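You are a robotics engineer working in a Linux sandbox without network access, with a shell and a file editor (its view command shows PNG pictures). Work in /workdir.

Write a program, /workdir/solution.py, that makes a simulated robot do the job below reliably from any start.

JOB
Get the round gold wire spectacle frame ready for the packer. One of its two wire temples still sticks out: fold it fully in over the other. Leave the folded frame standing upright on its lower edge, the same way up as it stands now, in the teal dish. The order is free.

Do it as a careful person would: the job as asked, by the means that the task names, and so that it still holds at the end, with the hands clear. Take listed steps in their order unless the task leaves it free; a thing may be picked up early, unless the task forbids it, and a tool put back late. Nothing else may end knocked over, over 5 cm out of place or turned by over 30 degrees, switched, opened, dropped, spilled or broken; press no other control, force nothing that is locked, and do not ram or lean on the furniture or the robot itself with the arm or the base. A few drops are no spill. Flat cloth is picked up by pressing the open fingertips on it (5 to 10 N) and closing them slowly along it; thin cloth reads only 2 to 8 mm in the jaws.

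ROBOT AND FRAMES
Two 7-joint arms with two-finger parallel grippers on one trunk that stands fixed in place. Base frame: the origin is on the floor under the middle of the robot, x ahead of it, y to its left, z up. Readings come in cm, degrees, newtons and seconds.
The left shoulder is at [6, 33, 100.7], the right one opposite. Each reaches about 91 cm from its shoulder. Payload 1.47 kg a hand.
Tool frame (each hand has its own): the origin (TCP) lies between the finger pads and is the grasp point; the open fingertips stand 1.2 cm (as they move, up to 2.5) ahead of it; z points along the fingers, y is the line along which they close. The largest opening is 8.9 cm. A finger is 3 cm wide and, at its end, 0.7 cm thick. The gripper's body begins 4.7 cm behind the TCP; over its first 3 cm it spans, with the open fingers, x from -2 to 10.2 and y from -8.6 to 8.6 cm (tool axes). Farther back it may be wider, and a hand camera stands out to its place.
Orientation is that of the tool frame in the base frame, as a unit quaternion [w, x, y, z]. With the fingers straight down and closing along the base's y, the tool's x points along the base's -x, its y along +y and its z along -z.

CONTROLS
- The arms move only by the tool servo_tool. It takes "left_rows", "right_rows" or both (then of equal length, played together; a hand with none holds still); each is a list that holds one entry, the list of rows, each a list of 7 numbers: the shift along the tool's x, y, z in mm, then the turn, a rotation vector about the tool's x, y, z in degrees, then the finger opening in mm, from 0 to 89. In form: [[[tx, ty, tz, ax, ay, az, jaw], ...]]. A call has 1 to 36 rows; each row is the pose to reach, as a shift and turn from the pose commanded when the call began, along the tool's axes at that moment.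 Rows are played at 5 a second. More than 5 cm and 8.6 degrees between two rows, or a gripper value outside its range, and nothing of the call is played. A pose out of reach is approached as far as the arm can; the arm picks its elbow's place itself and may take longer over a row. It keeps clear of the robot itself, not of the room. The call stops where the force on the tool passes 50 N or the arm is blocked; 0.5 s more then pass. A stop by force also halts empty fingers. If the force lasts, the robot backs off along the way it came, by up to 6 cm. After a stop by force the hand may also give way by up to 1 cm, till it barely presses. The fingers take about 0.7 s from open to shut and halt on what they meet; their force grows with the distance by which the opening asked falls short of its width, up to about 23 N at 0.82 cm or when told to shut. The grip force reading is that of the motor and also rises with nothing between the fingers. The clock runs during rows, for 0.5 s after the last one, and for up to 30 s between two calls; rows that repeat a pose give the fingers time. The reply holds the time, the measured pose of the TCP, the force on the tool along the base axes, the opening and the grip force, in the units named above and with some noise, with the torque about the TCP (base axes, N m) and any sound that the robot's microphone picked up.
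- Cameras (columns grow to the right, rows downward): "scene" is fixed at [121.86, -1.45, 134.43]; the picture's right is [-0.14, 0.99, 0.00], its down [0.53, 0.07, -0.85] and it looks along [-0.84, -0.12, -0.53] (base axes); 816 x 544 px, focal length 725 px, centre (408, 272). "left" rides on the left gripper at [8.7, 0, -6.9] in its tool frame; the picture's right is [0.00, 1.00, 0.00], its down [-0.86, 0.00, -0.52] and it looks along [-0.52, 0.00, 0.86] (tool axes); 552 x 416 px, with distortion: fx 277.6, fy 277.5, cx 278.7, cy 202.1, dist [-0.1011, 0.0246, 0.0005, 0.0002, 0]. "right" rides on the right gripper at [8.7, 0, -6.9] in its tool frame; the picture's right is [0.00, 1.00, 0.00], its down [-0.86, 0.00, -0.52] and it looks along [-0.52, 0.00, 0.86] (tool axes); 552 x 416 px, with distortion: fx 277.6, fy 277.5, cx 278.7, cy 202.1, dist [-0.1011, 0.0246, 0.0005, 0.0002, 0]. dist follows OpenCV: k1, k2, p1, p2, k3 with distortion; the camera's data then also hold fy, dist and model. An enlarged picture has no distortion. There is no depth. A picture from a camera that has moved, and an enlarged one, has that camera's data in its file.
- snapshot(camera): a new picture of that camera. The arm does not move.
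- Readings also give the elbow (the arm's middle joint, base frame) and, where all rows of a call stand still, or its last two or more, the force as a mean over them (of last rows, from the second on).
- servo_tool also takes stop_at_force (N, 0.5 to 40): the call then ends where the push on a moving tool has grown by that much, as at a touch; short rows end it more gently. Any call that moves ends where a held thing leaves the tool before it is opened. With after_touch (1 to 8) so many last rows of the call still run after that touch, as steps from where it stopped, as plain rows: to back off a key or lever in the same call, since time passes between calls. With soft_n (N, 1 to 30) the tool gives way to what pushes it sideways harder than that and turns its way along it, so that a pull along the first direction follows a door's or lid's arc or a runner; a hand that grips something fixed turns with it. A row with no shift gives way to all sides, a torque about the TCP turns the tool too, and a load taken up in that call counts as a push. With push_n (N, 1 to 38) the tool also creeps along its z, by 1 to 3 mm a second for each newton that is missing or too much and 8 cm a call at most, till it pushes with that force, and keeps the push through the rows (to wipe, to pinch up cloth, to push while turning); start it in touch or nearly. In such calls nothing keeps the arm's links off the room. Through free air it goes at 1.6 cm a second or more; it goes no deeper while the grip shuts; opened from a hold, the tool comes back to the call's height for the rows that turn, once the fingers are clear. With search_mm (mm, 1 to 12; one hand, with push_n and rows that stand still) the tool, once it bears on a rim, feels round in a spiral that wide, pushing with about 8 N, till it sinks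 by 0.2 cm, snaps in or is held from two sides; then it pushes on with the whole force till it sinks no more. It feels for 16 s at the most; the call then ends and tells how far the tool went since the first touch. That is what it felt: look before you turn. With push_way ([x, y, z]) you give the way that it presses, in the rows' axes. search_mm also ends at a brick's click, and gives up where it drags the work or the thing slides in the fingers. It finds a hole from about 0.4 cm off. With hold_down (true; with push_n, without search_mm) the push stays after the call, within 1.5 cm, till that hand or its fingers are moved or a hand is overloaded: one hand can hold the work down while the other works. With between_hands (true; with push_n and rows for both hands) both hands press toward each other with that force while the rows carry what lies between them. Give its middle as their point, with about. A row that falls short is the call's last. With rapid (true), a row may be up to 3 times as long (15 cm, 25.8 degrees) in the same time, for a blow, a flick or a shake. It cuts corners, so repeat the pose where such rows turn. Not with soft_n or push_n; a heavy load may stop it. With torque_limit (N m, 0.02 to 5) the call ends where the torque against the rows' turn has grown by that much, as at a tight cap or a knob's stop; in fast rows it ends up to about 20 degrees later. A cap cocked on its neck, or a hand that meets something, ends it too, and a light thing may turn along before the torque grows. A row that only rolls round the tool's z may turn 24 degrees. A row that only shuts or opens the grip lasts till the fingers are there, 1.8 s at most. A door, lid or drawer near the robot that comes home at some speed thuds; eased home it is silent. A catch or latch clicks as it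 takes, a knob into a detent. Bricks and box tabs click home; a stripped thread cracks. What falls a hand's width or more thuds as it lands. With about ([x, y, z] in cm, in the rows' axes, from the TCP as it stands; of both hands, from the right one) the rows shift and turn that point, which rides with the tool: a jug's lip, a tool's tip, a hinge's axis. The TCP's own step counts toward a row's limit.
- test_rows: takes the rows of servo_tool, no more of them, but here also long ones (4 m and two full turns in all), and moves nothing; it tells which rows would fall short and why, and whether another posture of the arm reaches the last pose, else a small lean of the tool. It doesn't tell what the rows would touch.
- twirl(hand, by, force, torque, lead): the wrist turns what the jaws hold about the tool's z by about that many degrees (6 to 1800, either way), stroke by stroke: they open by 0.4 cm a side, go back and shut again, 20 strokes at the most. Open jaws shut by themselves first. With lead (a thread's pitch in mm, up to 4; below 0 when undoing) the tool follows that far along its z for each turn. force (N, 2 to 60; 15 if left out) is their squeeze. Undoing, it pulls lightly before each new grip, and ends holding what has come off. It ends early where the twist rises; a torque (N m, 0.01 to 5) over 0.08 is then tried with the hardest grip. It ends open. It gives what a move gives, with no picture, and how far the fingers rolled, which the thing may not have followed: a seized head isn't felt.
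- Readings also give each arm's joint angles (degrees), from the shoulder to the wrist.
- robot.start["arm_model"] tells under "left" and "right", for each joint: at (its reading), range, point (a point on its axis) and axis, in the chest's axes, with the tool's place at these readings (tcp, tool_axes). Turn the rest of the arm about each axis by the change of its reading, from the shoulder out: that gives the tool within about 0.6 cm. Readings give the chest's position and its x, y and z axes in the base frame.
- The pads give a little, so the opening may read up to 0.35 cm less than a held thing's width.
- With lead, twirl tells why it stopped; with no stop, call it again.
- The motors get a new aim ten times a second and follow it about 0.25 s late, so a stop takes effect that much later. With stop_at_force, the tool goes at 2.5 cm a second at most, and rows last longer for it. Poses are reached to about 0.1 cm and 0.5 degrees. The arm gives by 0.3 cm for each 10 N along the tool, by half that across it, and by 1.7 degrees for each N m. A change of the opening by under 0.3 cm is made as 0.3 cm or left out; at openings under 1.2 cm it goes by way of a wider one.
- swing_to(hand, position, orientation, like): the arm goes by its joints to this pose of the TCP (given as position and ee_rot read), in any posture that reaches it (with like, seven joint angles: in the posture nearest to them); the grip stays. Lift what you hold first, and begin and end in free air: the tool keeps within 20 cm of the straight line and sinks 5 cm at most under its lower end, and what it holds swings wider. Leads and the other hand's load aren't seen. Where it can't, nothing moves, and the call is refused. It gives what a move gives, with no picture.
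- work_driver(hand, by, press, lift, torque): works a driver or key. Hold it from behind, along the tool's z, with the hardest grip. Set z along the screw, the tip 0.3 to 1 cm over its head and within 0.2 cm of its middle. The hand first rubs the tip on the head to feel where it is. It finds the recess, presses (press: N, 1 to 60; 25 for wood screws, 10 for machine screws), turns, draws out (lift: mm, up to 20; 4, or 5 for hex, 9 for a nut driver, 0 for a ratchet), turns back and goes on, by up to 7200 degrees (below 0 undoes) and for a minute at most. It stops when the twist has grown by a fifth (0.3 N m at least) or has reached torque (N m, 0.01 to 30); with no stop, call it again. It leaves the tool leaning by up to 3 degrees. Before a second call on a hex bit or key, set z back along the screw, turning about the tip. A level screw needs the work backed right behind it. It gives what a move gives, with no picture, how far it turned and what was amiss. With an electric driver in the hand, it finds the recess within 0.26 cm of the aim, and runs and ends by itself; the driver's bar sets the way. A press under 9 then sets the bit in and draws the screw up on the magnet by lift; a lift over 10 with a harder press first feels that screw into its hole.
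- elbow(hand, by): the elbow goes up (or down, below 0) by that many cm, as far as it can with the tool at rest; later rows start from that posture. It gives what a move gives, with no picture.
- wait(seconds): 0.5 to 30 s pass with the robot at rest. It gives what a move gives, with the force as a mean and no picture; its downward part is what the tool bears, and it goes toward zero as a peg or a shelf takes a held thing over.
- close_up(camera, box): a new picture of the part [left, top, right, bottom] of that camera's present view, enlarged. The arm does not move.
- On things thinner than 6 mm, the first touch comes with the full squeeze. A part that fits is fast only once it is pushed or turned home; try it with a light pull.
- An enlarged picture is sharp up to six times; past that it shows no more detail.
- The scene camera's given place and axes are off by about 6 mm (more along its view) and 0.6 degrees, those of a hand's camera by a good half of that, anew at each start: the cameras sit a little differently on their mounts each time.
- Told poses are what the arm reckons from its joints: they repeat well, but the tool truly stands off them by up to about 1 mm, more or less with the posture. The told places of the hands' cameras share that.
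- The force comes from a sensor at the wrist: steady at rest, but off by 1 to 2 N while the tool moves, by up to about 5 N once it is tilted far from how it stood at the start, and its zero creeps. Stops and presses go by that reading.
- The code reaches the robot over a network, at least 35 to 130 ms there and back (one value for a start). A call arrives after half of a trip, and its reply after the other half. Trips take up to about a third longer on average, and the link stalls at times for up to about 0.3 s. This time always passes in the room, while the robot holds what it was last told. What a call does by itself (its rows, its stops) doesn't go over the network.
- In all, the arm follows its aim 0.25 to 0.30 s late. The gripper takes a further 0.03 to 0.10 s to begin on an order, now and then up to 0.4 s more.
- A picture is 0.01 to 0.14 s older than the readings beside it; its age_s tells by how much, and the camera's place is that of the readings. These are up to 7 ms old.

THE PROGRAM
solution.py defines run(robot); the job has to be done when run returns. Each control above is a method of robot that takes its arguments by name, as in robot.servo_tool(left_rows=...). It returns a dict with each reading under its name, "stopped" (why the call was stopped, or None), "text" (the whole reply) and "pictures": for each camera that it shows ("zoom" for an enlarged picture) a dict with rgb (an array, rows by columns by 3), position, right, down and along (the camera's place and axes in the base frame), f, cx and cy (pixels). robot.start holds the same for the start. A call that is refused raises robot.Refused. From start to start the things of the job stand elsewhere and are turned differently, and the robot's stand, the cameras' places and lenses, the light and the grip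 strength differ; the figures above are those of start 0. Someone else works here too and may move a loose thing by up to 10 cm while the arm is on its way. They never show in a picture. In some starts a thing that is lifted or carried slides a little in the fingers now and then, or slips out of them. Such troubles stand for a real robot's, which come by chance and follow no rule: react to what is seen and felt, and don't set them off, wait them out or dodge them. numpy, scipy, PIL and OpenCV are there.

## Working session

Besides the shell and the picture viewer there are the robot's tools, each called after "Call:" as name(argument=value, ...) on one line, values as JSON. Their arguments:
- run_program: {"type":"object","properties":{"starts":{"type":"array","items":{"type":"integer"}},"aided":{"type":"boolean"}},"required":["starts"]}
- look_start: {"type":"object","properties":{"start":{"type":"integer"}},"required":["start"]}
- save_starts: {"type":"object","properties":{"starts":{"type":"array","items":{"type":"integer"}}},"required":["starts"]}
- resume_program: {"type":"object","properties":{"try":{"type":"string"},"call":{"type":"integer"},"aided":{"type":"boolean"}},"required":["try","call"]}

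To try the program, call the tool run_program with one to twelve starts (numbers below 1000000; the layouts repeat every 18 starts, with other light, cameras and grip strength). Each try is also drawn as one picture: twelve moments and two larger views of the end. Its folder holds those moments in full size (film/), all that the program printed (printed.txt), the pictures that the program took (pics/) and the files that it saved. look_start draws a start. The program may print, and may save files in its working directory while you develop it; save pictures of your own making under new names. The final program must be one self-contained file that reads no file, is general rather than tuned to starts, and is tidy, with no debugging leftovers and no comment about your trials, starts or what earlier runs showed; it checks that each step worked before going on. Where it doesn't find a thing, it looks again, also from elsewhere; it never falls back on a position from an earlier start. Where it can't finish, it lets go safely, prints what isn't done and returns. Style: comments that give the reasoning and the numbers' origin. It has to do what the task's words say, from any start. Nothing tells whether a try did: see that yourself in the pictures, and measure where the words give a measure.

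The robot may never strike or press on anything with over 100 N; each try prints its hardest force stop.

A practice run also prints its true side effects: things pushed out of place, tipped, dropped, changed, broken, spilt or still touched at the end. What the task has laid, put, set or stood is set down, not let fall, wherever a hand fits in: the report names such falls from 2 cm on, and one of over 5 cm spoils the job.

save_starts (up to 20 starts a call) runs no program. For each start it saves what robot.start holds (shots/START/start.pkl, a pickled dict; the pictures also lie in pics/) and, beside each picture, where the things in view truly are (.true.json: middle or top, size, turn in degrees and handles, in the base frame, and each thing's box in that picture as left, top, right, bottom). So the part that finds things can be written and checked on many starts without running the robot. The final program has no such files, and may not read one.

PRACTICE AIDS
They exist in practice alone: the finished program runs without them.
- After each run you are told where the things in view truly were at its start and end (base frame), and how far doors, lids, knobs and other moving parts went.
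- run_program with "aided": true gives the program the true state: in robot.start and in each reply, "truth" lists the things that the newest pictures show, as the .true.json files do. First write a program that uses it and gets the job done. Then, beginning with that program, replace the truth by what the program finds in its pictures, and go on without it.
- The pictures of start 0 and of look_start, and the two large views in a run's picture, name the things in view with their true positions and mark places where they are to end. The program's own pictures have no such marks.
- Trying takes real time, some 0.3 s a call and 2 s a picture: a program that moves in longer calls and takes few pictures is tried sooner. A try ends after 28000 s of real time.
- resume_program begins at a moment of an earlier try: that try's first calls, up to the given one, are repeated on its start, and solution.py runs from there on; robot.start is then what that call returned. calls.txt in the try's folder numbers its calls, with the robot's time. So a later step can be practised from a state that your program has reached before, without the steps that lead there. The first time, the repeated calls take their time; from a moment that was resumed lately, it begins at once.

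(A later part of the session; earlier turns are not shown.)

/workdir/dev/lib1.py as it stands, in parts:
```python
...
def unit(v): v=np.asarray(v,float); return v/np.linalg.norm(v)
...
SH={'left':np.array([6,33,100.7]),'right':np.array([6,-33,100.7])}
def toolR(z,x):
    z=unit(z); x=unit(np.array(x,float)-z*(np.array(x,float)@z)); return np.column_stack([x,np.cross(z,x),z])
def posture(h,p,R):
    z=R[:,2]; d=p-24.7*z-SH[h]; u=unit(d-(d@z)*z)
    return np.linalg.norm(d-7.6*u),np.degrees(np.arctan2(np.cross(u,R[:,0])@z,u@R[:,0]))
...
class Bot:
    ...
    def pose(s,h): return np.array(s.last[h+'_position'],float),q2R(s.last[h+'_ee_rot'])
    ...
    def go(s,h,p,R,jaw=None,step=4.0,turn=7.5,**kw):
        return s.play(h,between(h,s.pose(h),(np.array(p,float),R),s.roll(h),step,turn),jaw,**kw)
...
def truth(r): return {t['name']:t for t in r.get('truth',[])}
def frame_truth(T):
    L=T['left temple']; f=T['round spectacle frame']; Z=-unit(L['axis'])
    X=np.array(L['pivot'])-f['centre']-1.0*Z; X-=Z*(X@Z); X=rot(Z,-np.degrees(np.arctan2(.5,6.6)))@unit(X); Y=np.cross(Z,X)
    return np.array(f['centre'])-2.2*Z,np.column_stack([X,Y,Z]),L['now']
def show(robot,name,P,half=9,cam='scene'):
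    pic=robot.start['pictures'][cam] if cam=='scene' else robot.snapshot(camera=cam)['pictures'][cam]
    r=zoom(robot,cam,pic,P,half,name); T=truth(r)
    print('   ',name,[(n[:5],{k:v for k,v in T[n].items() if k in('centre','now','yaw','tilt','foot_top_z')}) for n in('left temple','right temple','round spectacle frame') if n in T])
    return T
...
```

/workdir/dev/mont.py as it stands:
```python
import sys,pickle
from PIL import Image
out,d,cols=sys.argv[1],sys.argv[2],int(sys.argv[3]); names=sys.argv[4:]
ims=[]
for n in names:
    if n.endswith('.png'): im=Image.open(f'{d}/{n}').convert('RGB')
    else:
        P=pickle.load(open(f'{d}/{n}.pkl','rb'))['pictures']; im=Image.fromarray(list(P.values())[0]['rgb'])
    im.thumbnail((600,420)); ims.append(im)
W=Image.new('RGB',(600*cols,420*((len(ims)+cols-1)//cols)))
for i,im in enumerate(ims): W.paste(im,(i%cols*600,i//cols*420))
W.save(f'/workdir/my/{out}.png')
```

```bash
cd /workdir/runs/005_start13; cut -c1-200 printed.txt | sed -n 4,38p; python3 /workdir/dev/mont.py a . 3 c d e f30 f10 f8 g h i
```

```text
t=9.1 right [71.25 -9.26 93.75] err 0.08 0.2  F=[0.1, -0.2, 0.1] w=3.0 ff=0.1 q7=85/107 st=61.5 []
t=11.3 right [71.25 -9.26 84.75] err 0.05 0.2  F=[0.3, 0.2, 0.0] w=3.0 ff=0.1 q7=79/105 st=59.8 []
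t=12.4 right [71.25 -9.26 84.75] err 0.05 0.2  F=[0.2, 0.3, 0.1] w=1.6 ff=0.1 q7=79/105 st=59.8 []
t=13.4 right [71.25 -9.26 84.75] err 0.04 0.3  F=[-0.1, 0.0, 0.4] w=1.08 ff=28.1 q7=79/104 st=59.8 []
t=14.5 right [71.25 -9.26 85.05] err 0.06 0.3  F=[0.4, 0.0, -0.3] w=1.08 ff=28.0 q7=80/105 st=59.8 []
    c [('left ', {'centre': [62.4, 1.5, 82.7], 'now': 89.9}), ('right', {'centre': [70.8, -3.3, 82.7], 'now': -0.0}), ('round', {'centre': [71.2, -5.1, 82.5], 'yaw': 90.0, 'tilt': 0, 'foot_top_z': [80
t=23.9 left [66.46  5.22 94.59] err 0.11 0.5  F=[-1.0, -0.3, 0.1] w=8.88 ff=0.0 q7=-87/-110 st=57.2 []
    d [('left ', {'centre': [62.3, 1.4, 82.8], 'now': 89.9}), ('right', {'centre': [70.7, -3.3, 82.7], 'now': -0.0}), ('round', {'centre': [71.2, -5.0, 82.5], 'yaw': 91.0, 'tilt': 0, 'foot_top_z': [80
t=25.3 left [66.46  5.22 94.59] err 0.04 0.4  F=[-0.7, -0.3, 0.1] w=0.0 ff=22.1 q7=-88/-111 st=57.6 []
t=27.6 left [66.46  5.22 84.59] err 0.11 0.4  F=[-0.8, -0.2, 0.2] w=0.0 ff=22.8 q7=-80/-107 st=55.8 []
    e [('left ', {'centre': [62.3, 1.4, 82.8], 'now': 89.9}), ('right', {'centre': [70.7, -3.3, 82.7], 'now': -0.0}), ('round', {'centre': [71.2, -5.0, 82.5], 'yaw': 91.0, 'tilt': 0, 'foot_top_z': [80
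t=29.7 left [65.8   3.86 84.59] err 0.10 0.6  F=[-0.3, -0.2, 0.3] w=0.0 ff=22.6 q7=-81/-108 st=55.0 []
90 [0.6, 0.1, 0.1] [-0.05, 0.08, 0.03] [0.04, -0.05, 0.05] 1.08
t=31.2 left [65.55  3.06 84.59] err 0.07 0.2  F=[-0.5, 0.0, -0.1] w=0.0 ff=22.3 q7=-82/-109 st=55.5 []
80 [0.6, 0.1, 0.0] [-0.03, 0.07, 0.02] [0.01, -0.06, 0.05] 1.08
t=32.6 left [65.45  2.18 84.59] err 0.06 0.2  F=[-0.3, -0.1, -0.3] w=0.0 ff=22.8 q7=-83/-110 st=55.7 []
70 [0.2, 0.2, 0.1] [-0.06, 0.03, 0.02] [0.0, -0.06, 0.05] 1.08
t=34.3 left [65.53  1.24 84.59] err 0.02 0.5  F=[-0.7, -0.2, 0.1] w=0.0 ff=22.4 q7=-84/-110 st=55.9 []
60 [0.3, 0.1, 0.0] [-0.03, 0.04, 0.01] [0.04, -0.09, 0.07] 1.08
    f60 [('left ', {'centre': [63.3, -2.5, 82.8], 'now': 61.5}), ('right', {'centre': [70.7, -3.3, 82.7], 'now': -0.0}), ('round', {'centre': [71.2, -5.0, 82.5], 'yaw': 91.0, 'tilt': 0, 'foot_top_z': 
t=36.2 left [65.8   0.29 84.59] err 0.05 0.4  F=[-0.5, -0.2, 0.0] w=0.0 ff=22.9 q7=-85/-111 st=56.5 []
50 [0.5, 0.1, -0.4] [-0.01, 0.06, 0.02] [0.03, -0.07, 0.05] 1.08
t=37.9 left [66.28 -0.63 84.59] err 0.07 0.3  F=[-0.6, -0.1, 0.1] w=0.0 ff=23.2 q7=-86/-111 st=57.4 []
40 [0.5, 0.1, -0.3] [-0.03, 0.06, 0.03] [0.01, -0.08, 0.06] 1.08
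t=39.5 left [66.97 -1.46 84.59] err 0.05 0.4  F=[-0.4, -0.5, 0.4] w=0.0 ff=22.4 q7=-88/-112 st=58.2 []
30 [0.5, 0.1, -0.3] [-0.03, 0.07, 0.03] [0.09, -0.07, 0.05] 1.08
    f30 [('left ', {'centre': [66.7, -5.9, 82.7], 'now': 28.9}), ('right', {'centre': [70.7, -3.3, 82.7], 'now': -0.0}), ('round', {'centre': [71.2, -5.0, 82.5], 'yaw': 91.0, 'tilt': 1, 'foot_top_z': 
t=41.5 left [67.85 -2.14 84.59] err 0.09 0.4  F=[-0.7, -0.4, 0.2] w=0.0 ff=22.8 q7=-89/-112 st=59.2 []
20 [0.3, 0.2, 0.0] [-0.06, 0.04, 0.01] [0.07, -0.09, 0.07] 1.08
t=42.7 left [68.34 -2.41 84.59] err 0.03 0.5  F=[-0.5, -0.3, 0.2] w=0.0 ff=22.9 q7=-91/-112 st=60.1 []
15 [0.3, 0.0, 0.2] [-0.04, 0.03, 0.01] [0.05, -0.07, 0.06] 1.08
    f15 [('left ', {'centre': [69.3, -6.7, 82.7], 'now': 9.9}), ('right', {'centre': [70.7, -3.3, 82.7], 'now': -0.0}), ('round', {'centre': [71.2, -5.0, 82.5], 'yaw': 91.0, 'tilt': 1, 'foot_top_z': [
t=44.3 left [68.66 -2.55 84.59] err 0.07 0.4  F=[-2.8, -0.3, 0.6] w=0.0 ff=22.7 q7=-90/-112 st=60.0 []
12 [2.6, -0.2, -0.2] [-0.05, 0.01, -0.11] [0.08, -0.04, 0.04] 1.08
t=45.3 left [68.87 -2.63 84.59] err 0.10 0.4  F=[-5.5, 0.1, 0.7] w=0.0 ff=22.5 q7=-90/-112 st=60.4 []
```

View /workdir/my/a.png

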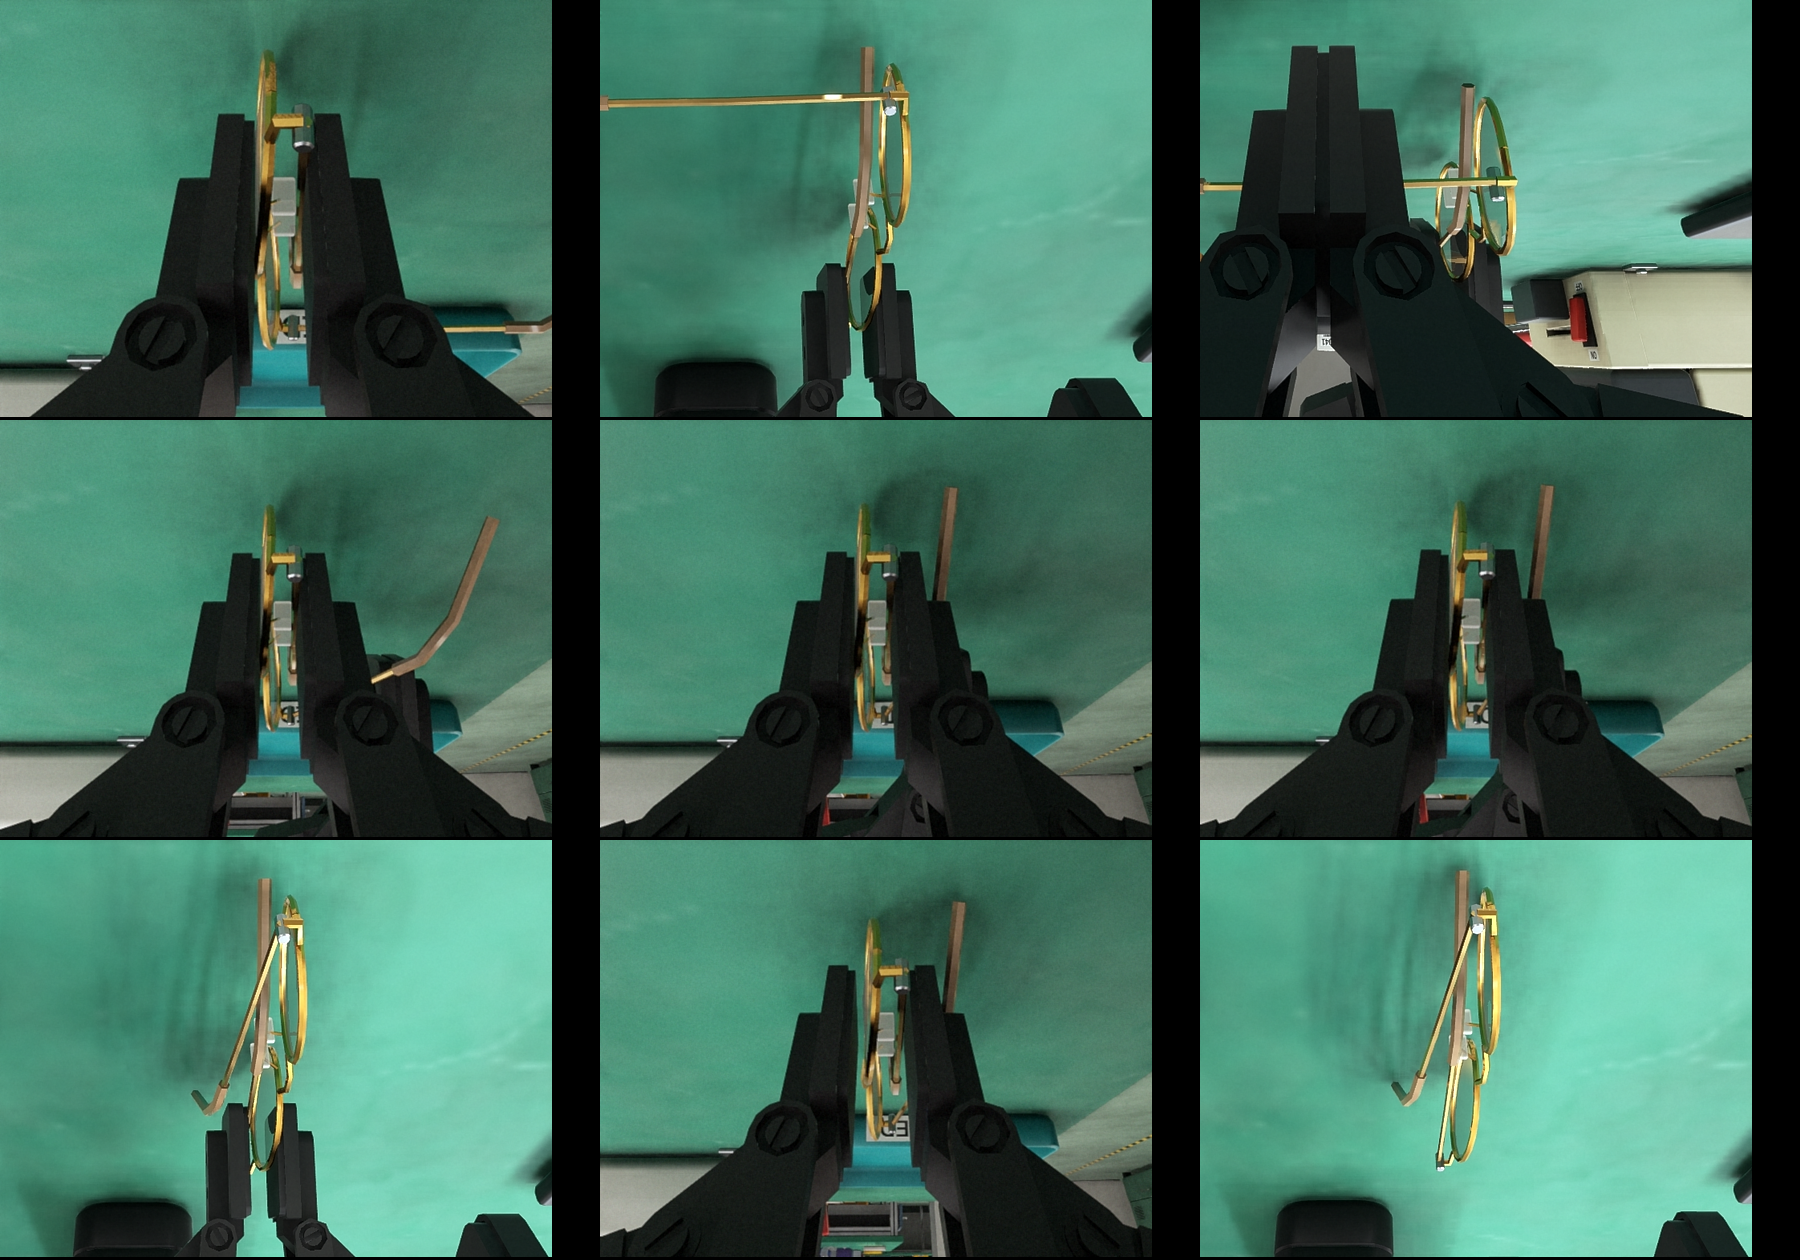

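```bash
cd /workdir/dev; cat > exp4.py <<'EOF'
def run(robot):
    b=Bot(robot)
    O,F,th=frame_truth(truth(robot.start))
    X,Y,Z=F.T
    best=None
    for h in SH:
      for lx in(-3.7,3.7):
        for t in np.radians([-30,-20,-10,0,10,20,30]):
          for fl in(1,-1):
            R=toolR(-Z*np.cos(t)+X*np.sin(t),fl*X); p=O+lx*X+0.05*Y+2.4*Z-2.5*R[:,2]
            st,ro=posture(h,p+[0,0,7],R)
            c=max(0,st-58)*5+max(0,abs(ro)-100)*.3+abs(t)*5+(lx>0)*3
            if best is None or c<best[0]: best=(c,h,p,R,lx,t)
    c,h,p,R,lx,t=best; print(h,lx,np.degrees(t),c)
    b.go(h,p+[0,0,7],R,34)
    T=show(robot,'a',O+2*Z,9,h)
    O2,F2,_=frame_truth(T); print('MOVED',np.round(O2-O,1))
    if np.linalg.norm(O2-O)>1:
        M=F2@F.T; p=O2+M@(p-O); R=M@R; O=O2; b.go(h,p+[0,0,7],R,34)
    b.go(h,p,R,34,step=1.5)
    b.go(h,p,R,16); r=b.go(h,p,R,0)
    def rel(r):
        T=truth(r)
        if 'left temple' in T and 'round spectacle frame' in T:
            O1,F1,th=frame_truth(T); q,Q=b.pose(h)
            print('REL',np.round(Q.T@(O1-q),1),np.round(np.degrees(Rot.from_matrix(R.T@F@(Q.T@F1).T).as_rotvec())),th,T['round spectacle frame']['tilt'],T['round spectacle frame']['foot_top_z'])
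    rel(r)
    d=unit((SH[h]-p)*[0,1,0])*3
    for v in([0,0,0.4],[0,0,3.2],d+[0,0,3.2],-d+[0,0,3.2],d+[0,0,3.2],-d+[0,0,3.2],d+[0,0,3.2],-d+[0,0,3.2],[0,0,3.2],[0,0,0.2]):
        r=b.go(h,p+v,R,0,step=1.2); rel(r)
        if r['stopped']: break
    show(robot,'b',O+2*Z,9,h)
    b.go(h,*b.pose(h),15); b.go(h,p+[0,0,8],R,15,step=1.5)
    show(robot,'c',O+2*Z,9,h)
EOF
cat lib1.py exp4.py > ../solution.py
```

```text
(no output)
```

Call:
run_program(starts=[1,2,3,4,5,6,9,10,11,12,15,16], aided=true)

```text
start 1: the program ran to its end; ended at 29 s after 22 calls; force stops 0; side effects: none; picture: runs/006_start1/film.png
truly, at the start (base frame, cm): left temple middle [62.3, -11.6, 82.3], turned to 90.0 degrees (shut 8.0, open 90.0); round spectacle frame middle [71.8, -6.1, 82.2], turned 157.0 degrees; washed dish middle [73.0, 12.0, 81.1], turned 0.0 degrees; right temple middle [70.0, -5.8, 82.4], turned to 0.0 degrees (shut 0.0, open 90.0); glasses case lid middle [71.0, -40.0, 84.8], turned to -0.0 degrees (shut 0.0, open 100.0); glasses case middle [71.0, -40.0, 81.4], turned -90.0 degrees
truly, at the end (base frame, cm): left temple middle [62.4, -12.0, 82.4], turned to 89.8 degrees (shut 8.0, open 90.0); round spectacle frame middle [71.8, -6.2, 82.2], turned 158.0 degrees; washed dish middle [73.0, 12.0, 81.1], turned 0.0 degrees; right temple middle [70.0, -6.0, 82.4], turned to 0.0 degrees (shut 0.0, open 90.0); parts scale tare button middle [83.3, 20.5, 84.5], slid to -0.0 (shut 0.0, open 0.4); glasses case lid middle [71.0, -40.0, 84.8], turned to -0.0 degrees (shut 0.0, open 100.0); glasses case middle [71.0, -40.0, 81.4], turned -90.0 degrees; white inner box middle [69.0, 15.8, 64.8], turned -90.0 degrees; packing bench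 left drawer middle [77.0, 25.0, 64.8], slid to 0.0 (shut 0.0, open 34.0)
truly, parts that move: left temple turns from 8 (shut) to 90 (open) degrees: 90 at the start, 89.8 to 90 on the way, 89.8 at the end; right temple turns from 0 (shut) to 90 (open) degrees: 0 at the start, 0 to 0 on the way, 0 at the end; glasses case lid turns from 0 (shut) to 100 (open) degrees: -0 at the start, -0 to -0 on the way, -0 at the end; parts scale tare button slides from 0 (shut) to 4 (open) mm: -0 at the start, -0 to -0 on the way, -0 at the end; bar code reader power switch turns from 0 (shut) to 20 (open) degrees: -0 at the start, -0 to -0 on the way, -0 at the end; packing bench left drawer slides from 0 (shut) to 340 (open) mm: 0 at the start, 0 to 0 on the way, 0 at the end; parts scale pan slides from -1 (shut) to 12 (open) mm: -0 at the start, -0 to -0 on the way, -0 at the end
=[0.4, 0.1, 0.0] w=3.39 ff=0.2 q7=28/54 st=57.1 []
t=9.3 right [73.99 -7.17 84.58] err 0.06 0.5  F=[0.3, 0.4, 0.0] w=1.6 ff=0.1 q7=29/55 st=57.1 []
t=10.3 right [73.99 -7.17 84.58] err 0.10 0.5  F=[0.3, 1.1, 2.7] w=1.09 ff=27.6 q7=29/55 st=57.2 []
REL [-4.4  0.   2.8] [-0.  0.  1.] 90.0 1 [80.0, 84.4]
t=11.3 right [73.99 -7.17 84.98] err 0.20 0.5  F=[0.2, 0.2, -0.1] w=1.09 ff=27.7 q7=28/54 st=57.0 []
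REL [-4.5  0.   2.7] [-0.  1.  1.] 90.0 1 [80.2, 84.6]
t=12.7 right [73.99 -7.17 87.78] err 0.08 0.4  F=[0.2, 0.5, -0.4] w=1.09 ff=27.9 q7=29/54 st=57.6 []
REL [-4.5  0.   2.7] [-1.  0.  1.] 90.0 0 [83.1, 87.7]
t=14.1 right [ 73.99 -10.17  87.78] err 0.03 0.2  F=[0.4, 0.1, 0.1] w=1.09 ff=27.7 q7=25/51 st=56.1 []
REL [-4.5  0.   2.8] [-0.  0.  1.] 90.0 1 [83.1, 87.6]
t=15.9 right [73.99 -4.17 87.78] err 0.05 0.2  F=[0.4, 0.0, -0.2] w=1.09 ff=28.1 q7=33/56 st=58.8 []
REL [-4.5  0.1  2.8] [-0.  0.  1.] 90.0 1 [83.1, 87.6]
t=17.7 right [ 73.99 -10.17  87.78] err 0.04 0.2  F=[0.1, 0.3, -0.3] w=1.09 ff=28.1 q7=24/51 st=56.1 []
REL [-4.5  0.   2.8] [-1.  0.  2.] 90.0 1 [83.1, 87.6]
t=19.5 right [73.99 -4.17 87.78] err 0.03 0.7  F=[0.4, 0.2, -0.3] w=1.09 ff=27.7 q7=33/55 st=58.8 []
REL [-4.5  0.   2.8] [-0.  0.  1.] 90.0 0 [83.1, 87.6]
t=21.3 right [ 73.99 -10.17  87.78] err 0.04 0.8  F=[-0.3, 0.3, 0.1] w=1.09 ff=27.7 q7=25/52 st=55.9 []
REL [-4.5  0.   2.7] [-1.  0.  2.] 90.0 1 [83.1, 87.6]
t=23.1 right [73.99 -4.17 87.78] err 0.07 0.6  F=[0.4, 0.0, -0.2] w=1.09 ff=27.8 q7=32/55 st=58.7 []
REL [-4.5  0.   2.7] [-1.  1.  2.] 90.0 1 [83.1, 87.6]
t=24.5 right [73.99 -7.17 87.78] err 0.07 0.8  F=[0.4, 0.1, -0.1] w=1.09 ff=28.0 q7=30/54 st=57.6 []
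REL [-4.4  0.1  2.7] [-0.  0.  2.] 90.0 1 [83.1, 87.7]
t=25.9 right [73.99 -7.17 84.78] err 0.04 0.1  F=[0.3, 0.2, 0.0] w=1.09 ff=27.8 q7=29/55 st=57.1 []
REL [-4.5  0.1  2.8] [-1.  1.  2.] 90.0 0 [80.1, 84.6]
    b [('left ', {'centre': [62.3, -11.9, 82.5], 'now': 90.0}), ('right', {'centre': [69.9, -6.0, 82.5], 'now': -0.0}), ('round', {'centre': [71.8, -6.2, 82.3], 'yaw': 158.0, 'tilt': 0, 'foot_top_z': [80.1, 84.6]})]
t=27.2 right [74.02 -7.19 84.78] err 0.02 0.4  F=[0.4, 0.5, 0.0] w=1.57 ff=0.0 q7=28/54 st=57.1 []
t=29.2 right [73.99 -7.17 92.58] err 0.02 0.3  F=[0.3, 0.3, -0.1] w=1.57 ff=0.1 q7=29/52 st=58.0 []
    c [('left ', {'centre': [62.4, -12.0, 82.4], 'now': 89.8}), ('right', {'centre': [70.0, -6.0, 82.4], 'now': 0.0}), ('round', {'centre': [71.8, -6.2, 82.2], 'yaw': 158.0, 'tilt': 0, 'foot_top_z': [80.0, 84.4]})]

start 2: the program ran to its end; ended at 31 s after 22 calls; force stops 0; side effects: none; picture: runs/006_start2/film.png
truly, at the start (base frame, cm): left temple middle [65.5, -27.2, 82.4], turned to 90.0 degrees (shut 8.0, open 90.0); round spectacle frame middle [73.9, -20.1, 82.2], turned 167.0 degrees; washed dish middle [68.0, 12.0, 81.1], turned 0.0 degrees; glasses case lid middle [66.0, -40.0, 84.8], turned to -0.0 degrees (shut 0.0, open 100.0); glasses case middle [66.0, -40.0, 81.4], turned -90.0 degrees; right temple middle [72.1, -20.1, 82.4], turned to 0.0 degrees (shut 0.0, open 90.0); parts scale tare button middle [78.3, 20.5, 84.5], slid to -0.0 (shut 0.0, open 0.4); white inner box middle [64.0, 15.8, 64.8], turned -90.0 degrees
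truly, at the end (base frame, cm): left temple middle [65.7, -27.5, 82.4], turned to 89.7 degrees (shut 8.0, open 90.0); round spectacle frame middle [73.9, -20.3, 82.2], turned 168.0 degrees; washed dish middle [68.0, 12.0, 81.1], turned 0.0 degrees; right temple middle [72.1, -20.3, 82.4], turned to 0.0 degrees (shut 0.0, open 90.0); glasses case lid middle [66.1, -42.6, 84.8], turned to -0.0 degrees (shut 0.0, open 100.0); glasses case middle [66.2, -42.6, 81.4], turned -88.0 degrees; parts scale tare button middle [78.3, 20.5, 84.5], slid to -0.0 (shut 0.0, open 0.4); white inner box middle [64.0, 15.8, 64.8], turned -90.0 degrees
truly, parts that move: left temple turns from 8 (shut) to 90 (open) degrees: 90 at the start, 89.7 to 90 on the way, 89.7 at the end; glasses case lid turns from 0 (shut) to 100 (open) degrees: -0 at the start, -0 to -0 on the way, -0 at the end; right temple turns from 0 (shut) to 90 (open) degrees: 0 at the start, 0 to 0 on the way, 0 at the end; parts scale tare button slides from 0 (shut) to 4 (open) mm: -0 at the start, -0 to -0 on the way, -0 at the end; label printer power switch turns from 0 (shut) to 20 (open) degrees: -0 at the start, -0 to -0 on the way, -0 at the end
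t [ 76.65 -20.83  84.75] err 0.03 0.4  F=[-0.3, -0.3, -0.1] w=1.56 ff=0.0 q7=58/27 st=57.1 []
t=9.8 right [ 76.65 -20.83  84.75] err 0.03 0.1  F=[-0.2, -0.1, 0.0] w=1.08 ff=28.6 q7=58/27 st=57.0 []
REL [-4.3  0.1  3.5] [-0.  0.  1.] 90.0 0 [80.0, 84.4]
t=10.9 right [ 76.65 -20.83  85.15] err 0.03 0.2  F=[-0.3, 0.0, -0.1] w=1.08 ff=28.2 q7=58/27 st=57.0 []
REL [-4.3  0.   3.5] [-0.  0.  1.] 89.9 0 [80.4, 84.8]
t=12.4 right [ 76.65 -20.83  87.95] err 0.05 0.2  F=[-0.3, -0.1, -0.1] w=1.08 ff=28.2 q7=56/27 st=57.3 []
REL [-4.3  0.   3.5] [-0.  0.  1.] 89.9 0 [83.2, 87.6]
t=14.0 right [ 76.65 -23.83  87.95] err 0.04 0.5  F=[-0.2, 0.2, -0.3] w=1.08 ff=27.8 q7=54/24 st=56.9 []
REL [-4.3 -0.   3.5] [-1. -0.  1.] 90.0 0 [83.2, 87.6]
t=16.1 right [ 76.65 -17.83  87.95] err 0.07 0.2  F=[-0.4, -0.1, 0.0] w=1.08 ff=28.8 q7=58/29 st=58.1 []
REL [-4.3  0.1  3.5] [-0.  0.  1.] 90.0 0 [83.2, 87.6]
t=18.0 right [ 76.65 -23.83  87.95] err 0.08 0.2  F=[-0.2, -0.2, -0.2] w=1.08 ff=28.2 q7=55/24 st=56.7 []
REL [-4.3  0.   3.4] [-1.  0.  2.] 90.0 0 [83.2, 87.7]
t=19.9 right [ 76.65 -17.83  87.95] err 0.06 0.3  F=[-0.2, -0.1, -0.2] w=1.08 ff=27.7 q7=58/29 st=58.0 []
REL [-4.3  0.   3.4] [-0.  0.  1.] 90.0 0 [83.2, 87.6]
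t=21.8 right [ 76.65 -23.83  87.95] err 0.10 0.4  F=[-0.2, -0.1, -0.1] w=1.08 ff=27.8 q7=54/24 st=56.9 []
REL [-4.3  0.1  3.5] [-0. -0.  1.] 90.0 0 [83.3, 87.8]
t=23.7 right [ 76.65 -17.83  87.95] err 0.09 0.3  F=[-0.4, -0.1, 0.1] w=1.08 ff=27.9 q7=58/29 st=58.0 []
REL [-4.3  0.1  3.5] [-1.  0.  1.] 90.0 0 [83.2, 87.6]
t=25.2 right [ 76.65 -20.83  87.95] err 0.10 0.3  F=[-0.3, -0.1, 0.0] w=1.08 ff=28.1 q7=57/27 st=57.4 []
REL [-4.4  0.   3.5] [-1.  0.  2.] 90.0 0 [83.1, 87.5]
t=26.7 right [ 76.65 -20.83  84.95] err 0.05 0.5  F=[-0.3, -0.1, -0.3] w=1.08 ff=27.5 q7=57/27 st=57.2 []
REL [-4.3  0.   3.5] [-0.  0.  1.] 90.0 0 [80.2, 84.7]
    b [('left ', {'centre': [65.6, -27.5, 82.6], 'now': 90.0}), ('right', {'centre': [72.1, -20.3, 82.6], 'now': -0.0}), ('round', {'centre': [73.9, -20.2, 82.4], 'yaw': 168.0, 'tilt': 0, 'foot_top_z': [80.1, 84.7]})]
t=28.3 right [ 76.69 -20.85  84.93] err 0.01 0.0  F=[-0.2, -0.3, 0.0] w=1.56 ff=0.2 q7=57/27 st=57.2 []
t=30.4 right [ 76.65 -20.83  92.75] err 0.12 0.2  F=[-0.3, 0.1, 0.1] w=1.56 ff=0.0 q7=54/26 st=58.3 []
    c [('left ', {'centre': [65.7, -27.5, 82.4], 'now': 89.7}), ('right', {'centre': [72.1, -20.3, 82.4], 'now': 0.0}), ('round', {'centre': [73.9, -20.3, 82.2], 'yaw': 168.0, 'tilt': 0, 'foot_top_z': [80.0, 84.4]})]

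start 3: the program ran to its end; ended at 27 s after 22 calls; force stops 0; side effects: none; picture: runs/006_start3/film.png
truly, at the start (base frame, cm): left temple middle [64.6, -1.8, 82.4], turned to 90.0 degrees (shut 8.0, open 90.0); round spectacle frame middle [72.0, -9.9, 82.2], turned 79.0 degrees; washed dish middle [63.0, 17.0, 81.1], turned 0.0 degrees; glasses case lid middle [61.0, -35.0, 84.8], turned to -0.0 degrees (shut 0.0, open 100.0); glasses case middle [61.0, -35.0, 81.4], turned -90.0 degrees; parts scale tare button middle [73.3, 25.5, 84.5], slid to -0.0 (shut 0.0, open 0.4); right temple middle [71.9, -8.1, 82.4], turned to 0.0 degrees (shut 0.0, open 90.0); white inner box middle [59.0, 20.8, 64.8], turned -90.0 degrees
truly, at the end (base frame, cm): left temple middle [64.4, -1.9, 82.4], turned to 89.8 degrees (shut 8.0, open 90.0); round spectacle frame middle [71.9, -9.9, 82.2], turned 79.0 degrees; washed dish middle [63.0, 17.0, 81.1], turned 0.0 degrees; right temple middle [71.7, -8.1, 82.4], turned to 0.0 degrees (shut 0.0, open 90.0); glasses case lid middle [61.0, -35.0, 84.8], turned to -0.0 degrees (shut 0.0, open 100.0); glasses case middle [61.0, -35.0, 81.4], turned -90.0 degrees; bar code reader power switch middle [103.9, -6.0, 85.8], turned to -0.0 degrees (shut 0.0, open 20.0); parts scale tare button middle [73.3, 25.5, 84.5], slid to -0.0 (shut 0.0, open 0.4); white inner box middle [59.0, 20.8, 64.8], turned -90.0 degrees
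truly, parts that move: left temple turns from 8 (shut) to 90 (open) degrees: 90 at the start, 89.8 to 90 on the way, 89.8 at the end; glasses case lid turns from 0 (shut) to 100 (open) degrees: -0 at the start, -0 to -0 on the way, -0 at the end; parts scale tare button slides from 0 (shut) to 4 (open) mm: -0 at the start, -0 to -0 on the way, -0 at the end; right temple turns from 0 (shut) to 90 (open) degrees: 0 at the start, 0 to 0 on the way, 0 at the end; bar code reader power switch turns from 0 (shut) to 20 (open) degrees: -0 at the start, -0 to -0 on the way, -0 at the end
14.75  84.57] err 0.03 0.2  F=[0.0, 0.5, -0.2] w=1.63 ff=0.0 q7=-106/-73 st=55.4 []
t=7.7 right [ 70.99 -14.75  84.57] err 0.04 0.2  F=[0.0, 0.5, -0.3] w=1.09 ff=21.4 q7=-106/-73 st=55.4 []
REL [ 2.  -0.   6.4] [-0.  0. -0.] 90.0 0 [80.0, 84.4]
t=8.7 right [ 70.99 -14.75  84.97] err 0.07 0.4  F=[-0.3, 0.2, -0.5] w=1.09 ff=21.4 q7=-106/-73 st=55.7 []
REL [ 2.  -0.   6.5] [-0. -0. -0.] 90.0 0 [80.4, 84.9]
t=10.1 right [ 70.99 -14.75  87.77] err 0.04 0.2  F=[-0.1, 0.5, -0.5] w=1.09 ff=21.1 q7=-104/-72 st=55.8 []
REL [2.  0.  6.4] [-0.  0. -0.] 90.0 0 [83.2, 87.7]
t=11.5 right [ 70.99 -17.75  87.77] err 0.06 0.2  F=[0.0, 0.6, -0.2] w=1.09 ff=20.7 q7=-107/-74 st=55.5 []
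REL [ 2.1 -0.   6.4] [-0.  0. -0.] 90.0 0 [83.3, 87.7]
t=13.2 right [ 70.99 -11.75  87.77] err 0.02 0.4  F=[-0.2, 0.2, -0.2] w=1.09 ff=21.0 q7=-101/-69 st=56.4 []
REL [ 2.  -0.   6.4] [-0. -0. -0.] 90.0 0 [83.1, 87.6]
t=15.2 right [ 70.99 -17.75  87.77] err 0.07 0.2  F=[-0.2, 0.4, -0.3] w=1.09 ff=20.6 q7=-107/-74 st=55.6 []
REL [ 2.  -0.   6.4] [-0.  0. -0.] 90.0 0 [83.2, 87.6]
t=17.2 right [ 70.99 -11.75  87.77] err 0.04 0.2  F=[-0.3, 0.5, -0.1] w=1.09 ff=20.0 q7=-102/-69 st=56.1 []
REL [ 2.  -0.1  6.5] [-0.  0. -0.] 90.0 0 [83.2, 87.7]
t=19.0 right [ 70.99 -17.75  87.77] err 0.08 0.5  F=[-0.1, 0.3, -0.2] w=1.09 ff=20.9 q7=-106/-74 st=55.7 []
REL [ 2.1 -0.1  6.4] [0. 0. 0.] 90.0 1 [83.1, 87.7]
t=21.0 right [ 70.99 -11.75  87.77] err 0.10 0.3  F=[-0.2, 0.2, -0.2] w=1.09 ff=21.0 q7=-101/-69 st=56.3 []
REL [ 2.  -0.   6.4] [-0.  0.  1.] 90.0 0 [83.3, 87.7]
t=22.4 right [ 70.99 -14.75  87.77] err 0.05 0.3  F=[-0.4, 0.4, -0.3] w=1.09 ff=21.1 q7=-104/-72 st=55.7 []
REL [ 2.  -0.   6.4] [0. 0. 0.] 90.0 0 [83.2, 87.6]
t=23.8 right [ 70.99 -14.75  84.77] err 0.04 0.1  F=[-0.1, 0.4, -0.1] w=1.09 ff=20.6 q7=-106/-73 st=55.6 []
REL [ 2.  -0.1  6.4] [0. 0. 0.] 90.0 0 [80.2, 84.7]
    b [('left ', {'centre': [64.4, -1.8, 82.6], 'now': 90.0}), ('right', {'centre': [71.8, -8.0, 82.6], 'now': -0.0}), ('round', {'centre': [71.9, -9.9, 82.4], 'yaw': 79.0, 'tilt': 0, 'foot_top_z': [80.2, 84.7]})]
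t=25.1 right [ 71.01 -14.76  84.8 ] err 0.02 0.0  F=[-0.2, 0.4, 0.0] w=1.52 ff=0.0 q7=-106/-73 st=55.6 []
t=27.1 right [ 70.99 -14.75  92.57] err 0.05 0.1  F=[0.0, 0.3, -0.3] w=1.57 ff=0.0 q7=-100/-70 st=56.7 []
    c [('left ', {'centre': [64.4, -1.9, 82.4], 'now': 89.8}), ('right', {'centre': [71.7, -8.1, 82.4], 'now': 0.0}), ('round', {'centre': [71.9, -9.9, 82.2], 'yaw': 79.0, 'tilt': 0, 'foot_top_z': [80.0, 84.4]})]

start 4: the program ran to its end; ended at 33 s after 23 calls; force stops 0; side effects: none; picture: runs/006_start4/film.png
truly, at the start (base frame, cm): left temple middle [57.9, -19.0, 82.4], turned to 90.0 degrees (shut 8.0, open 90.0); round spectacle frame middle [61.0, -29.6, 82.2], turned 53.0 degrees; washed dish middle [58.0, 2.0, 81.1], turned 0.0 degrees; glasses case lid middle [56.0, -50.0, 84.8], turned to -0.0 degrees (shut 0.0, open 100.0); parts scale tare button middle [68.3, 10.5, 84.5], slid to -0.0 (shut 0.0, open 0.4); glasses case middle [56.0, -50.0, 81.4], turned -90.0 degrees; right temple middle [61.7, -27.9, 82.4], turned to 0.0 degrees (shut 0.0, open 90.0); parts scale power switch middle [68.1, 30.0, 83.5], turned to -0.0 degrees (shut 0.0, open 20.0); white inner box middle [54.0, 5.8, 64.8], turned -90.0 degrees; packing bench left drawer middle [62.0, 15.0, 64.8], slid to 0.0 (shut 0.0, open 34.0); white inner box middle [54.0, 24.2, 64.8], turned -90.0 degrees; parts scale pan middle [87.0, 20.0, 88.8], slid to -0.0 (shut -0.1, open 1.2)
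truly, at the end (base frame, cm): left temple middle [57.6, -19.0, 82.4], turned to 89.8 degrees (shut 8.0, open 90.0); round spectacle frame middle [60.9, -29.5, 82.2], turned 54.0 degrees; washed dish middle [58.0, 2.0, 81.1], turned 0.0 degrees; right temple middle [61.6, -27.8, 82.4], turned to 0.0 degrees (shut 0.0, open 90.0); glasses case lid middle [56.0, -50.0, 84.8], turned to -0.0 degrees (shut 0.0, open 100.0); glasses case middle [56.0, -50.0, 81.4], turned -90.0 degrees; parts scale tare button middle [68.3, 10.5, 84.5], slid to -0.0 (shut 0.0, open 0.4); parts scale power switch middle [68.1, 30.0, 83.5], turned to -0.0 degrees (shut 0.0, open 20.0); packing bench left drawer middle [62.0, 15.0, 64.8], slid to 0.0 (shut 0.0, open 34.0); bar code reader power switch middle [98.9, -21.0, 85.8], turned to -0.0 degrees (shut 0.0, open 20.0); parts scale pan middle [87.0, 20.0, 88.8], slid to -0.0 (shut -0.1, open 1.2)
truly, parts that move: left temple turns from 8 (shut) to 90 (open) degrees: 90 at the start, 89.8 to 90 on the way, 89.8 at the end; glasses case lid turns from 0 (shut) to 100 (open) degrees: -0 at the start, -0 to -0 on the way, -0 at the end; parts scale tare button slides from 0 (shut) to 4 (open) mm: -0 at the start, -0 to -0 on the way, -0 at the end; right temple turns from 0 (shut) to 90 (open) degrees: 0 at the start, 0 to 0 on the way, 0 at the end; parts scale power switch turns from 0 (shut) to 20 (open) degrees: -0 at the start, -0 to -0 on the way, -0 at the end; packing bench left drawer slides from 0 (shut) to 340 (open) mm: 0 at the start, 0 to 0 on the way, 0 at the end; parts scale pan slides from -1 (shut) to 12 (open) mm: -0 at the start, -0 to -0 on the way, -0 at the end; bar code reader power switch turns from 0 (shut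) to 20 (open) degrees: -0 at the start, -0 to -0 on the way, -0 at the end
9 ] err 0.08 0.4  F=[0.0, -0.2, -0.4] w=1.61 ff=0.1 q7=-39/-51 st=45.9 []
t=12.4 right [ 58.71 -32.5   84.9 ] err 0.10 0.5  F=[0.0, -0.1, 0.1] w=1.09 ff=28.5 q7=-40/-52 st=46.1 []
REL [ 3.6 -0.1  5. ] [-0.  0.  0.] 89.9 1 [80.0, 84.5]
t=13.4 right [ 58.71 -32.5   85.3 ] err 0.12 0.2  F=[0.2, -0.2, -0.2] w=1.09 ff=28.2 q7=-39/-52 st=46.0 []
REL [ 3.6 -0.1  5. ] [-1. -0.  0.] 89.9 1 [80.2, 84.7]
t=14.9 right [ 58.71 -32.5   88.1 ] err 0.08 0.2  F=[0.3, -0.2, -0.4] w=1.09 ff=28.0 q7=-41/-52 st=46.7 []
REL [ 3.6 -0.1  5. ] [-1. -0.  1.] 89.9 1 [83.2, 87.7]
t=16.4 right [ 58.71 -35.5   88.1 ] err 0.11 0.3  F=[0.0, 0.1, -0.2] w=1.09 ff=28.4 q7=-43/-55 st=46.6 []
REL [ 3.6 -0.1  5. ] [-1.  0.  1.] 89.9 1 [83.1, 87.5]
t=18.3 right [ 58.71 -29.5   88.1 ] err 0.07 0.4  F=[0.0, -0.3, -0.2] w=1.09 ff=27.9 q7=-37/-49 st=46.9 []
REL [ 3.7 -0.   5. ] [-0. -0.  1.] 89.9 1 [83.1, 87.5]
t=20.2 right [ 58.71 -35.5   88.1 ] err 0.09 0.3  F=[0.0, -0.4, -0.3] w=1.09 ff=27.7 q7=-44/-55 st=46.7 []
REL [ 3.6 -0.1  4.9] [-1.  0.  0.] 89.9 1 [83.2, 87.6]
t=22.3 right [ 58.71 -29.5   88.1 ] err 0.03 0.4  F=[-0.1, -0.1, -0.3] w=1.09 ff=28.1 q7=-37/-48 st=46.7 []
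REL [ 3.6 -0.1  4.9] [-1.  0.  0.] 89.9 1 [83.1, 87.6]
t=24.2 right [ 58.71 -35.5   88.1 ] err 0.06 0.4  F=[-0.2, -0.2, -0.4] w=1.09 ff=28.0 q7=-45/-55 st=46.9 []
REL [ 3.6 -0.1  4.9] [-0.  0.  1.] 89.9 1 [83.1, 87.6]
t=26.0 right [ 58.71 -29.5   88.1 ] err 0.07 0.3  F=[0.1, -0.4, -0.3] w=1.09 ff=27.6 q7=-37/-49 st=46.8 []
REL [ 3.7 -0.1  4.9] [-1.  0.  1.] 89.9 1 [83.0, 87.5]
t=27.5 right [ 58.71 -32.5   88.1 ] err 0.11 0.5  F=[-0.3, 0.0, -0.1] w=1.09 ff=27.5 q7=-40/-52 st=46.8 []
REL [ 3.7 -0.   4.9] [-0. -0.  2.] 89.9 1 [83.1, 87.6]
t=29.0 right [ 58.71 -32.5   85.1 ] err 0.15 0.4  F=[0.0, -0.2, -0.1] w=1.09 ff=27.5 q7=-39/-52 st=45.8 []
REL [ 3.6 -0.1  4.9] [-1. -0.  1.] 89.9 0 [80.0, 84.5]
    b [('left ', {'centre': [57.7, -18.9, 82.6], 'now': 89.9}), ('right', {'centre': [61.6, -27.8, 82.5], 'now': -0.0}), ('round', {'centre': [60.9, -29.5, 82.3], 'yaw': 54.0, 'tilt': 0, 'foot_top_z': [80.1, 84.5]})]
t=30.7 right [ 58.71 -32.38  85.01] err 0.03 0.0  F=[-0.1, -0.4, 0.2] w=1.51 ff=0.1 q7=-39/-52 st=45.8 []
t=32.8 right [ 58.71 -32.5   92.9 ] err 0.14 0.3  F=[0.0, 0.0, -0.4] w=1.51 ff=0.1 q7=-43/-52 st=48.4 []
    c [('left ', {'centre': [57.6, -19.0, 82.4], 'now': 89.8}), ('right', {'centre': [61.6, -27.8, 82.4], 'now': 0.0}), ('round', {'centre': [60.9, -29.5, 82.2], 'yaw': 54.0, 'tilt': 0, 'foot_top_z': [80.0, 84.4]})]

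start 5: the program ran to its end; ended at 30 s after 22 calls; force stops 0; side effects: none; picture: runs/006_start5/film.png
truly, at the start (base frame, cm): left temple middle [69.3, -8.3, 82.4], turned to 90.0 degrees (shut 8.0, open 90.0); round spectacle frame middle [59.9, -14.0, 82.2], turned -22.0 degrees; washed dish middle [53.0, 12.0, 81.1], turned 0.0 degrees; glasses case lid middle [51.0, -40.0, 84.8], turned to -0.0 degrees (shut 0.0, open 100.0); glasses case middle [51.0, -40.0, 81.4], turned -90.0 degrees; right temple middle [61.7, -14.2, 82.4], turned to 0.0 degrees (shut 0.0, open 90.0); parts scale tare button middle [63.3, 20.5, 84.5], slid to -0.0 (shut 0.0, open 0.4)
truly, at the end (base frame, cm): left temple middle [69.2, -7.9, 82.4], turned to 89.7 degrees (shut 8.0, open 90.0); round spectacle frame middle [59.9, -13.8, 82.2], turned -21.0 degrees; washed dish middle [53.0, 12.0, 81.1], turned 0.0 degrees; right temple middle [61.8, -14.0, 82.4], turned to 0.0 degrees (shut 0.0, open 90.0); glasses case lid middle [51.0, -40.0, 84.8], turned to -0.0 degrees (shut 0.0, open 100.0); glasses case middle [51.0, -40.0, 81.4], turned -90.0 degrees; parts scale tare button middle [63.3, 20.5, 84.5], slid to -0.0 (shut 0.0, open 0.4); bar code reader power switch middle [93.9, -11.0, 85.8], turned to -0.0 degrees (shut 0.0, open 20.0); white inner box middle [49.0, 15.8, 64.8], turned -90.0 degrees
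truly, parts that move: left temple turns from 8 (shut) to 90 (open) degrees: 90 at the start, 89.7 to 90 on the way, 89.7 at the end; glasses case lid turns from 0 (shut) to 100 (open) degrees: -0 at the start, -0 to -0 on the way, -0 at the end; right temple turns from 0 (shut) to 90 (open) degrees: 0 at the start, 0 to 0 on the way, 0 at the end; parts scale tare button slides from 0 (shut) to 4 (open) mm: -0 at the start, -0 to -0 on the way, -0 at the end; bar code reader power switch turns from 0 (shut) to 20 (open) degrees: -0 at the start, -0 to -0 on the way, -0 at the end; packing bench left drawer slides from 0 (shut) to 340 (open) mm: 0 at the start, 0 to 0 on the way, 0 at the end
8/44 st=47.7 []
t=9.1 right [ 56.49 -12.56  84.9 ] err 0.03 0.5  F=[-0.3, 0.4, -0.1] w=1.6 ff=0.0 q7=27/44 st=47.6 []
t=10.0 right [ 56.49 -12.56  84.9 ] err 0.02 0.4  F=[0.0, 0.1, 0.0] w=1.09 ff=27.7 q7=28/45 st=47.8 []
REL [ 3.7 -0.1  4.9] [-1. -0.  1.] 89.9 1 [80.0, 84.4]
t=11.0 right [ 56.49 -12.56  85.3 ] err 0.09 0.1  F=[0.0, 0.0, 0.2] w=1.09 ff=27.9 q7=28/44 st=47.9 []
REL [ 3.7 -0.1  4.9] [-1. -0.  1.] 89.9 1 [80.4, 84.9]
t=12.4 right [ 56.49 -12.56  88.1 ] err 0.07 0.1  F=[-0.3, 0.5, -0.2] w=1.09 ff=27.7 q7=29/44 st=48.4 []
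REL [ 3.7 -0.1  4.9] [-1. -0.  1.] 89.9 1 [83.2, 87.7]
t=13.8 right [ 56.49 -15.56  88.1 ] err 0.06 0.3  F=[-0.3, 0.3, 0.0] w=1.09 ff=27.9 q7=27/41 st=47.2 []
REL [ 3.7 -0.1  4.9] [-1.  0.  0.] 89.9 1 [83.2, 87.7]
t=15.8 right [56.49 -9.56 88.1 ] err 0.08 0.2  F=[-0.2, 0.2, -0.3] w=1.09 ff=27.3 q7=32/47 st=49.6 []
REL [ 3.7 -0.1  4.9] [-1. -0.  1.] 89.9 1 [83.1, 87.6]
t=17.7 right [ 56.49 -15.56  88.1 ] err 0.04 0.2  F=[-0.2, 0.3, -0.1] w=1.09 ff=28.1 q7=27/41 st=47.5 []
REL [ 3.7 -0.1  4.9] [-1. -0.  0.] 89.9 1 [83.2, 87.6]
t=19.7 right [56.49 -9.56 88.1 ] err 0.09 0.5  F=[0.0, 0.1, -0.4] w=1.09 ff=28.4 q7=32/47 st=49.5 []
REL [ 3.7 -0.1  4.8] [-1. -0.  0.] 89.9 1 [83.2, 87.7]
t=21.7 right [ 56.49 -15.56  88.1 ] err 0.05 0.3  F=[0.1, 0.7, -0.1] w=1.09 ff=27.6 q7=26/41 st=47.4 []
REL [ 3.7 -0.1  4.9] [-1. -0.  0.] 89.9 1 [83.2, 87.7]
t=23.6 right [56.49 -9.56 88.1 ] err 0.07 0.4  F=[-0.2, 0.4, -0.4] w=1.09 ff=27.8 q7=32/47 st=49.5 []
REL [ 3.7 -0.1  4.9] [-1.  0.  1.] 89.9 1 [83.1, 87.7]
t=25.0 right [ 56.49 -12.56  88.1 ] err 0.05 0.3  F=[-0.3, 0.3, -0.3] w=1.09 ff=28.2 q7=30/44 st=48.5 []
REL [ 3.7 -0.   4.9] [-1. -0.  1.] 89.9 1 [83.2, 87.7]
t=26.4 right [ 56.49 -12.56  85.1 ] err 0.10 0.3  F=[-0.4, 0.7, 0.3] w=1.09 ff=28.2 q7=28/45 st=47.8 []
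REL [ 3.8 -0.   4.9] [-1. -0.  1.] 89.9 1 [80.1, 84.7]
    b [('left ', {'centre': [69.3, -8.0, 82.8], 'now': 89.9}), ('right', {'centre': [61.8, -14.1, 82.6], 'now': -0.0}), ('round', {'centre': [60.0, -13.9, 82.4], 'yaw': -21.0, 'tilt': 1, 'foot_top_z': [80.1, 84.7]})]
t=27.7 right [ 56.53 -12.47  85.06] err 0.02 0.0  F=[-0.3, 0.6, 0.4] w=1.52 ff=0.0 q7=28/45 st=47.8 []
t=29.7 right [ 56.49 -12.56  92.9 ] err 0.08 0.3  F=[-0.6, 0.5, 0.1] w=1.52 ff=0.0 q7=32/44 st=49.7 []
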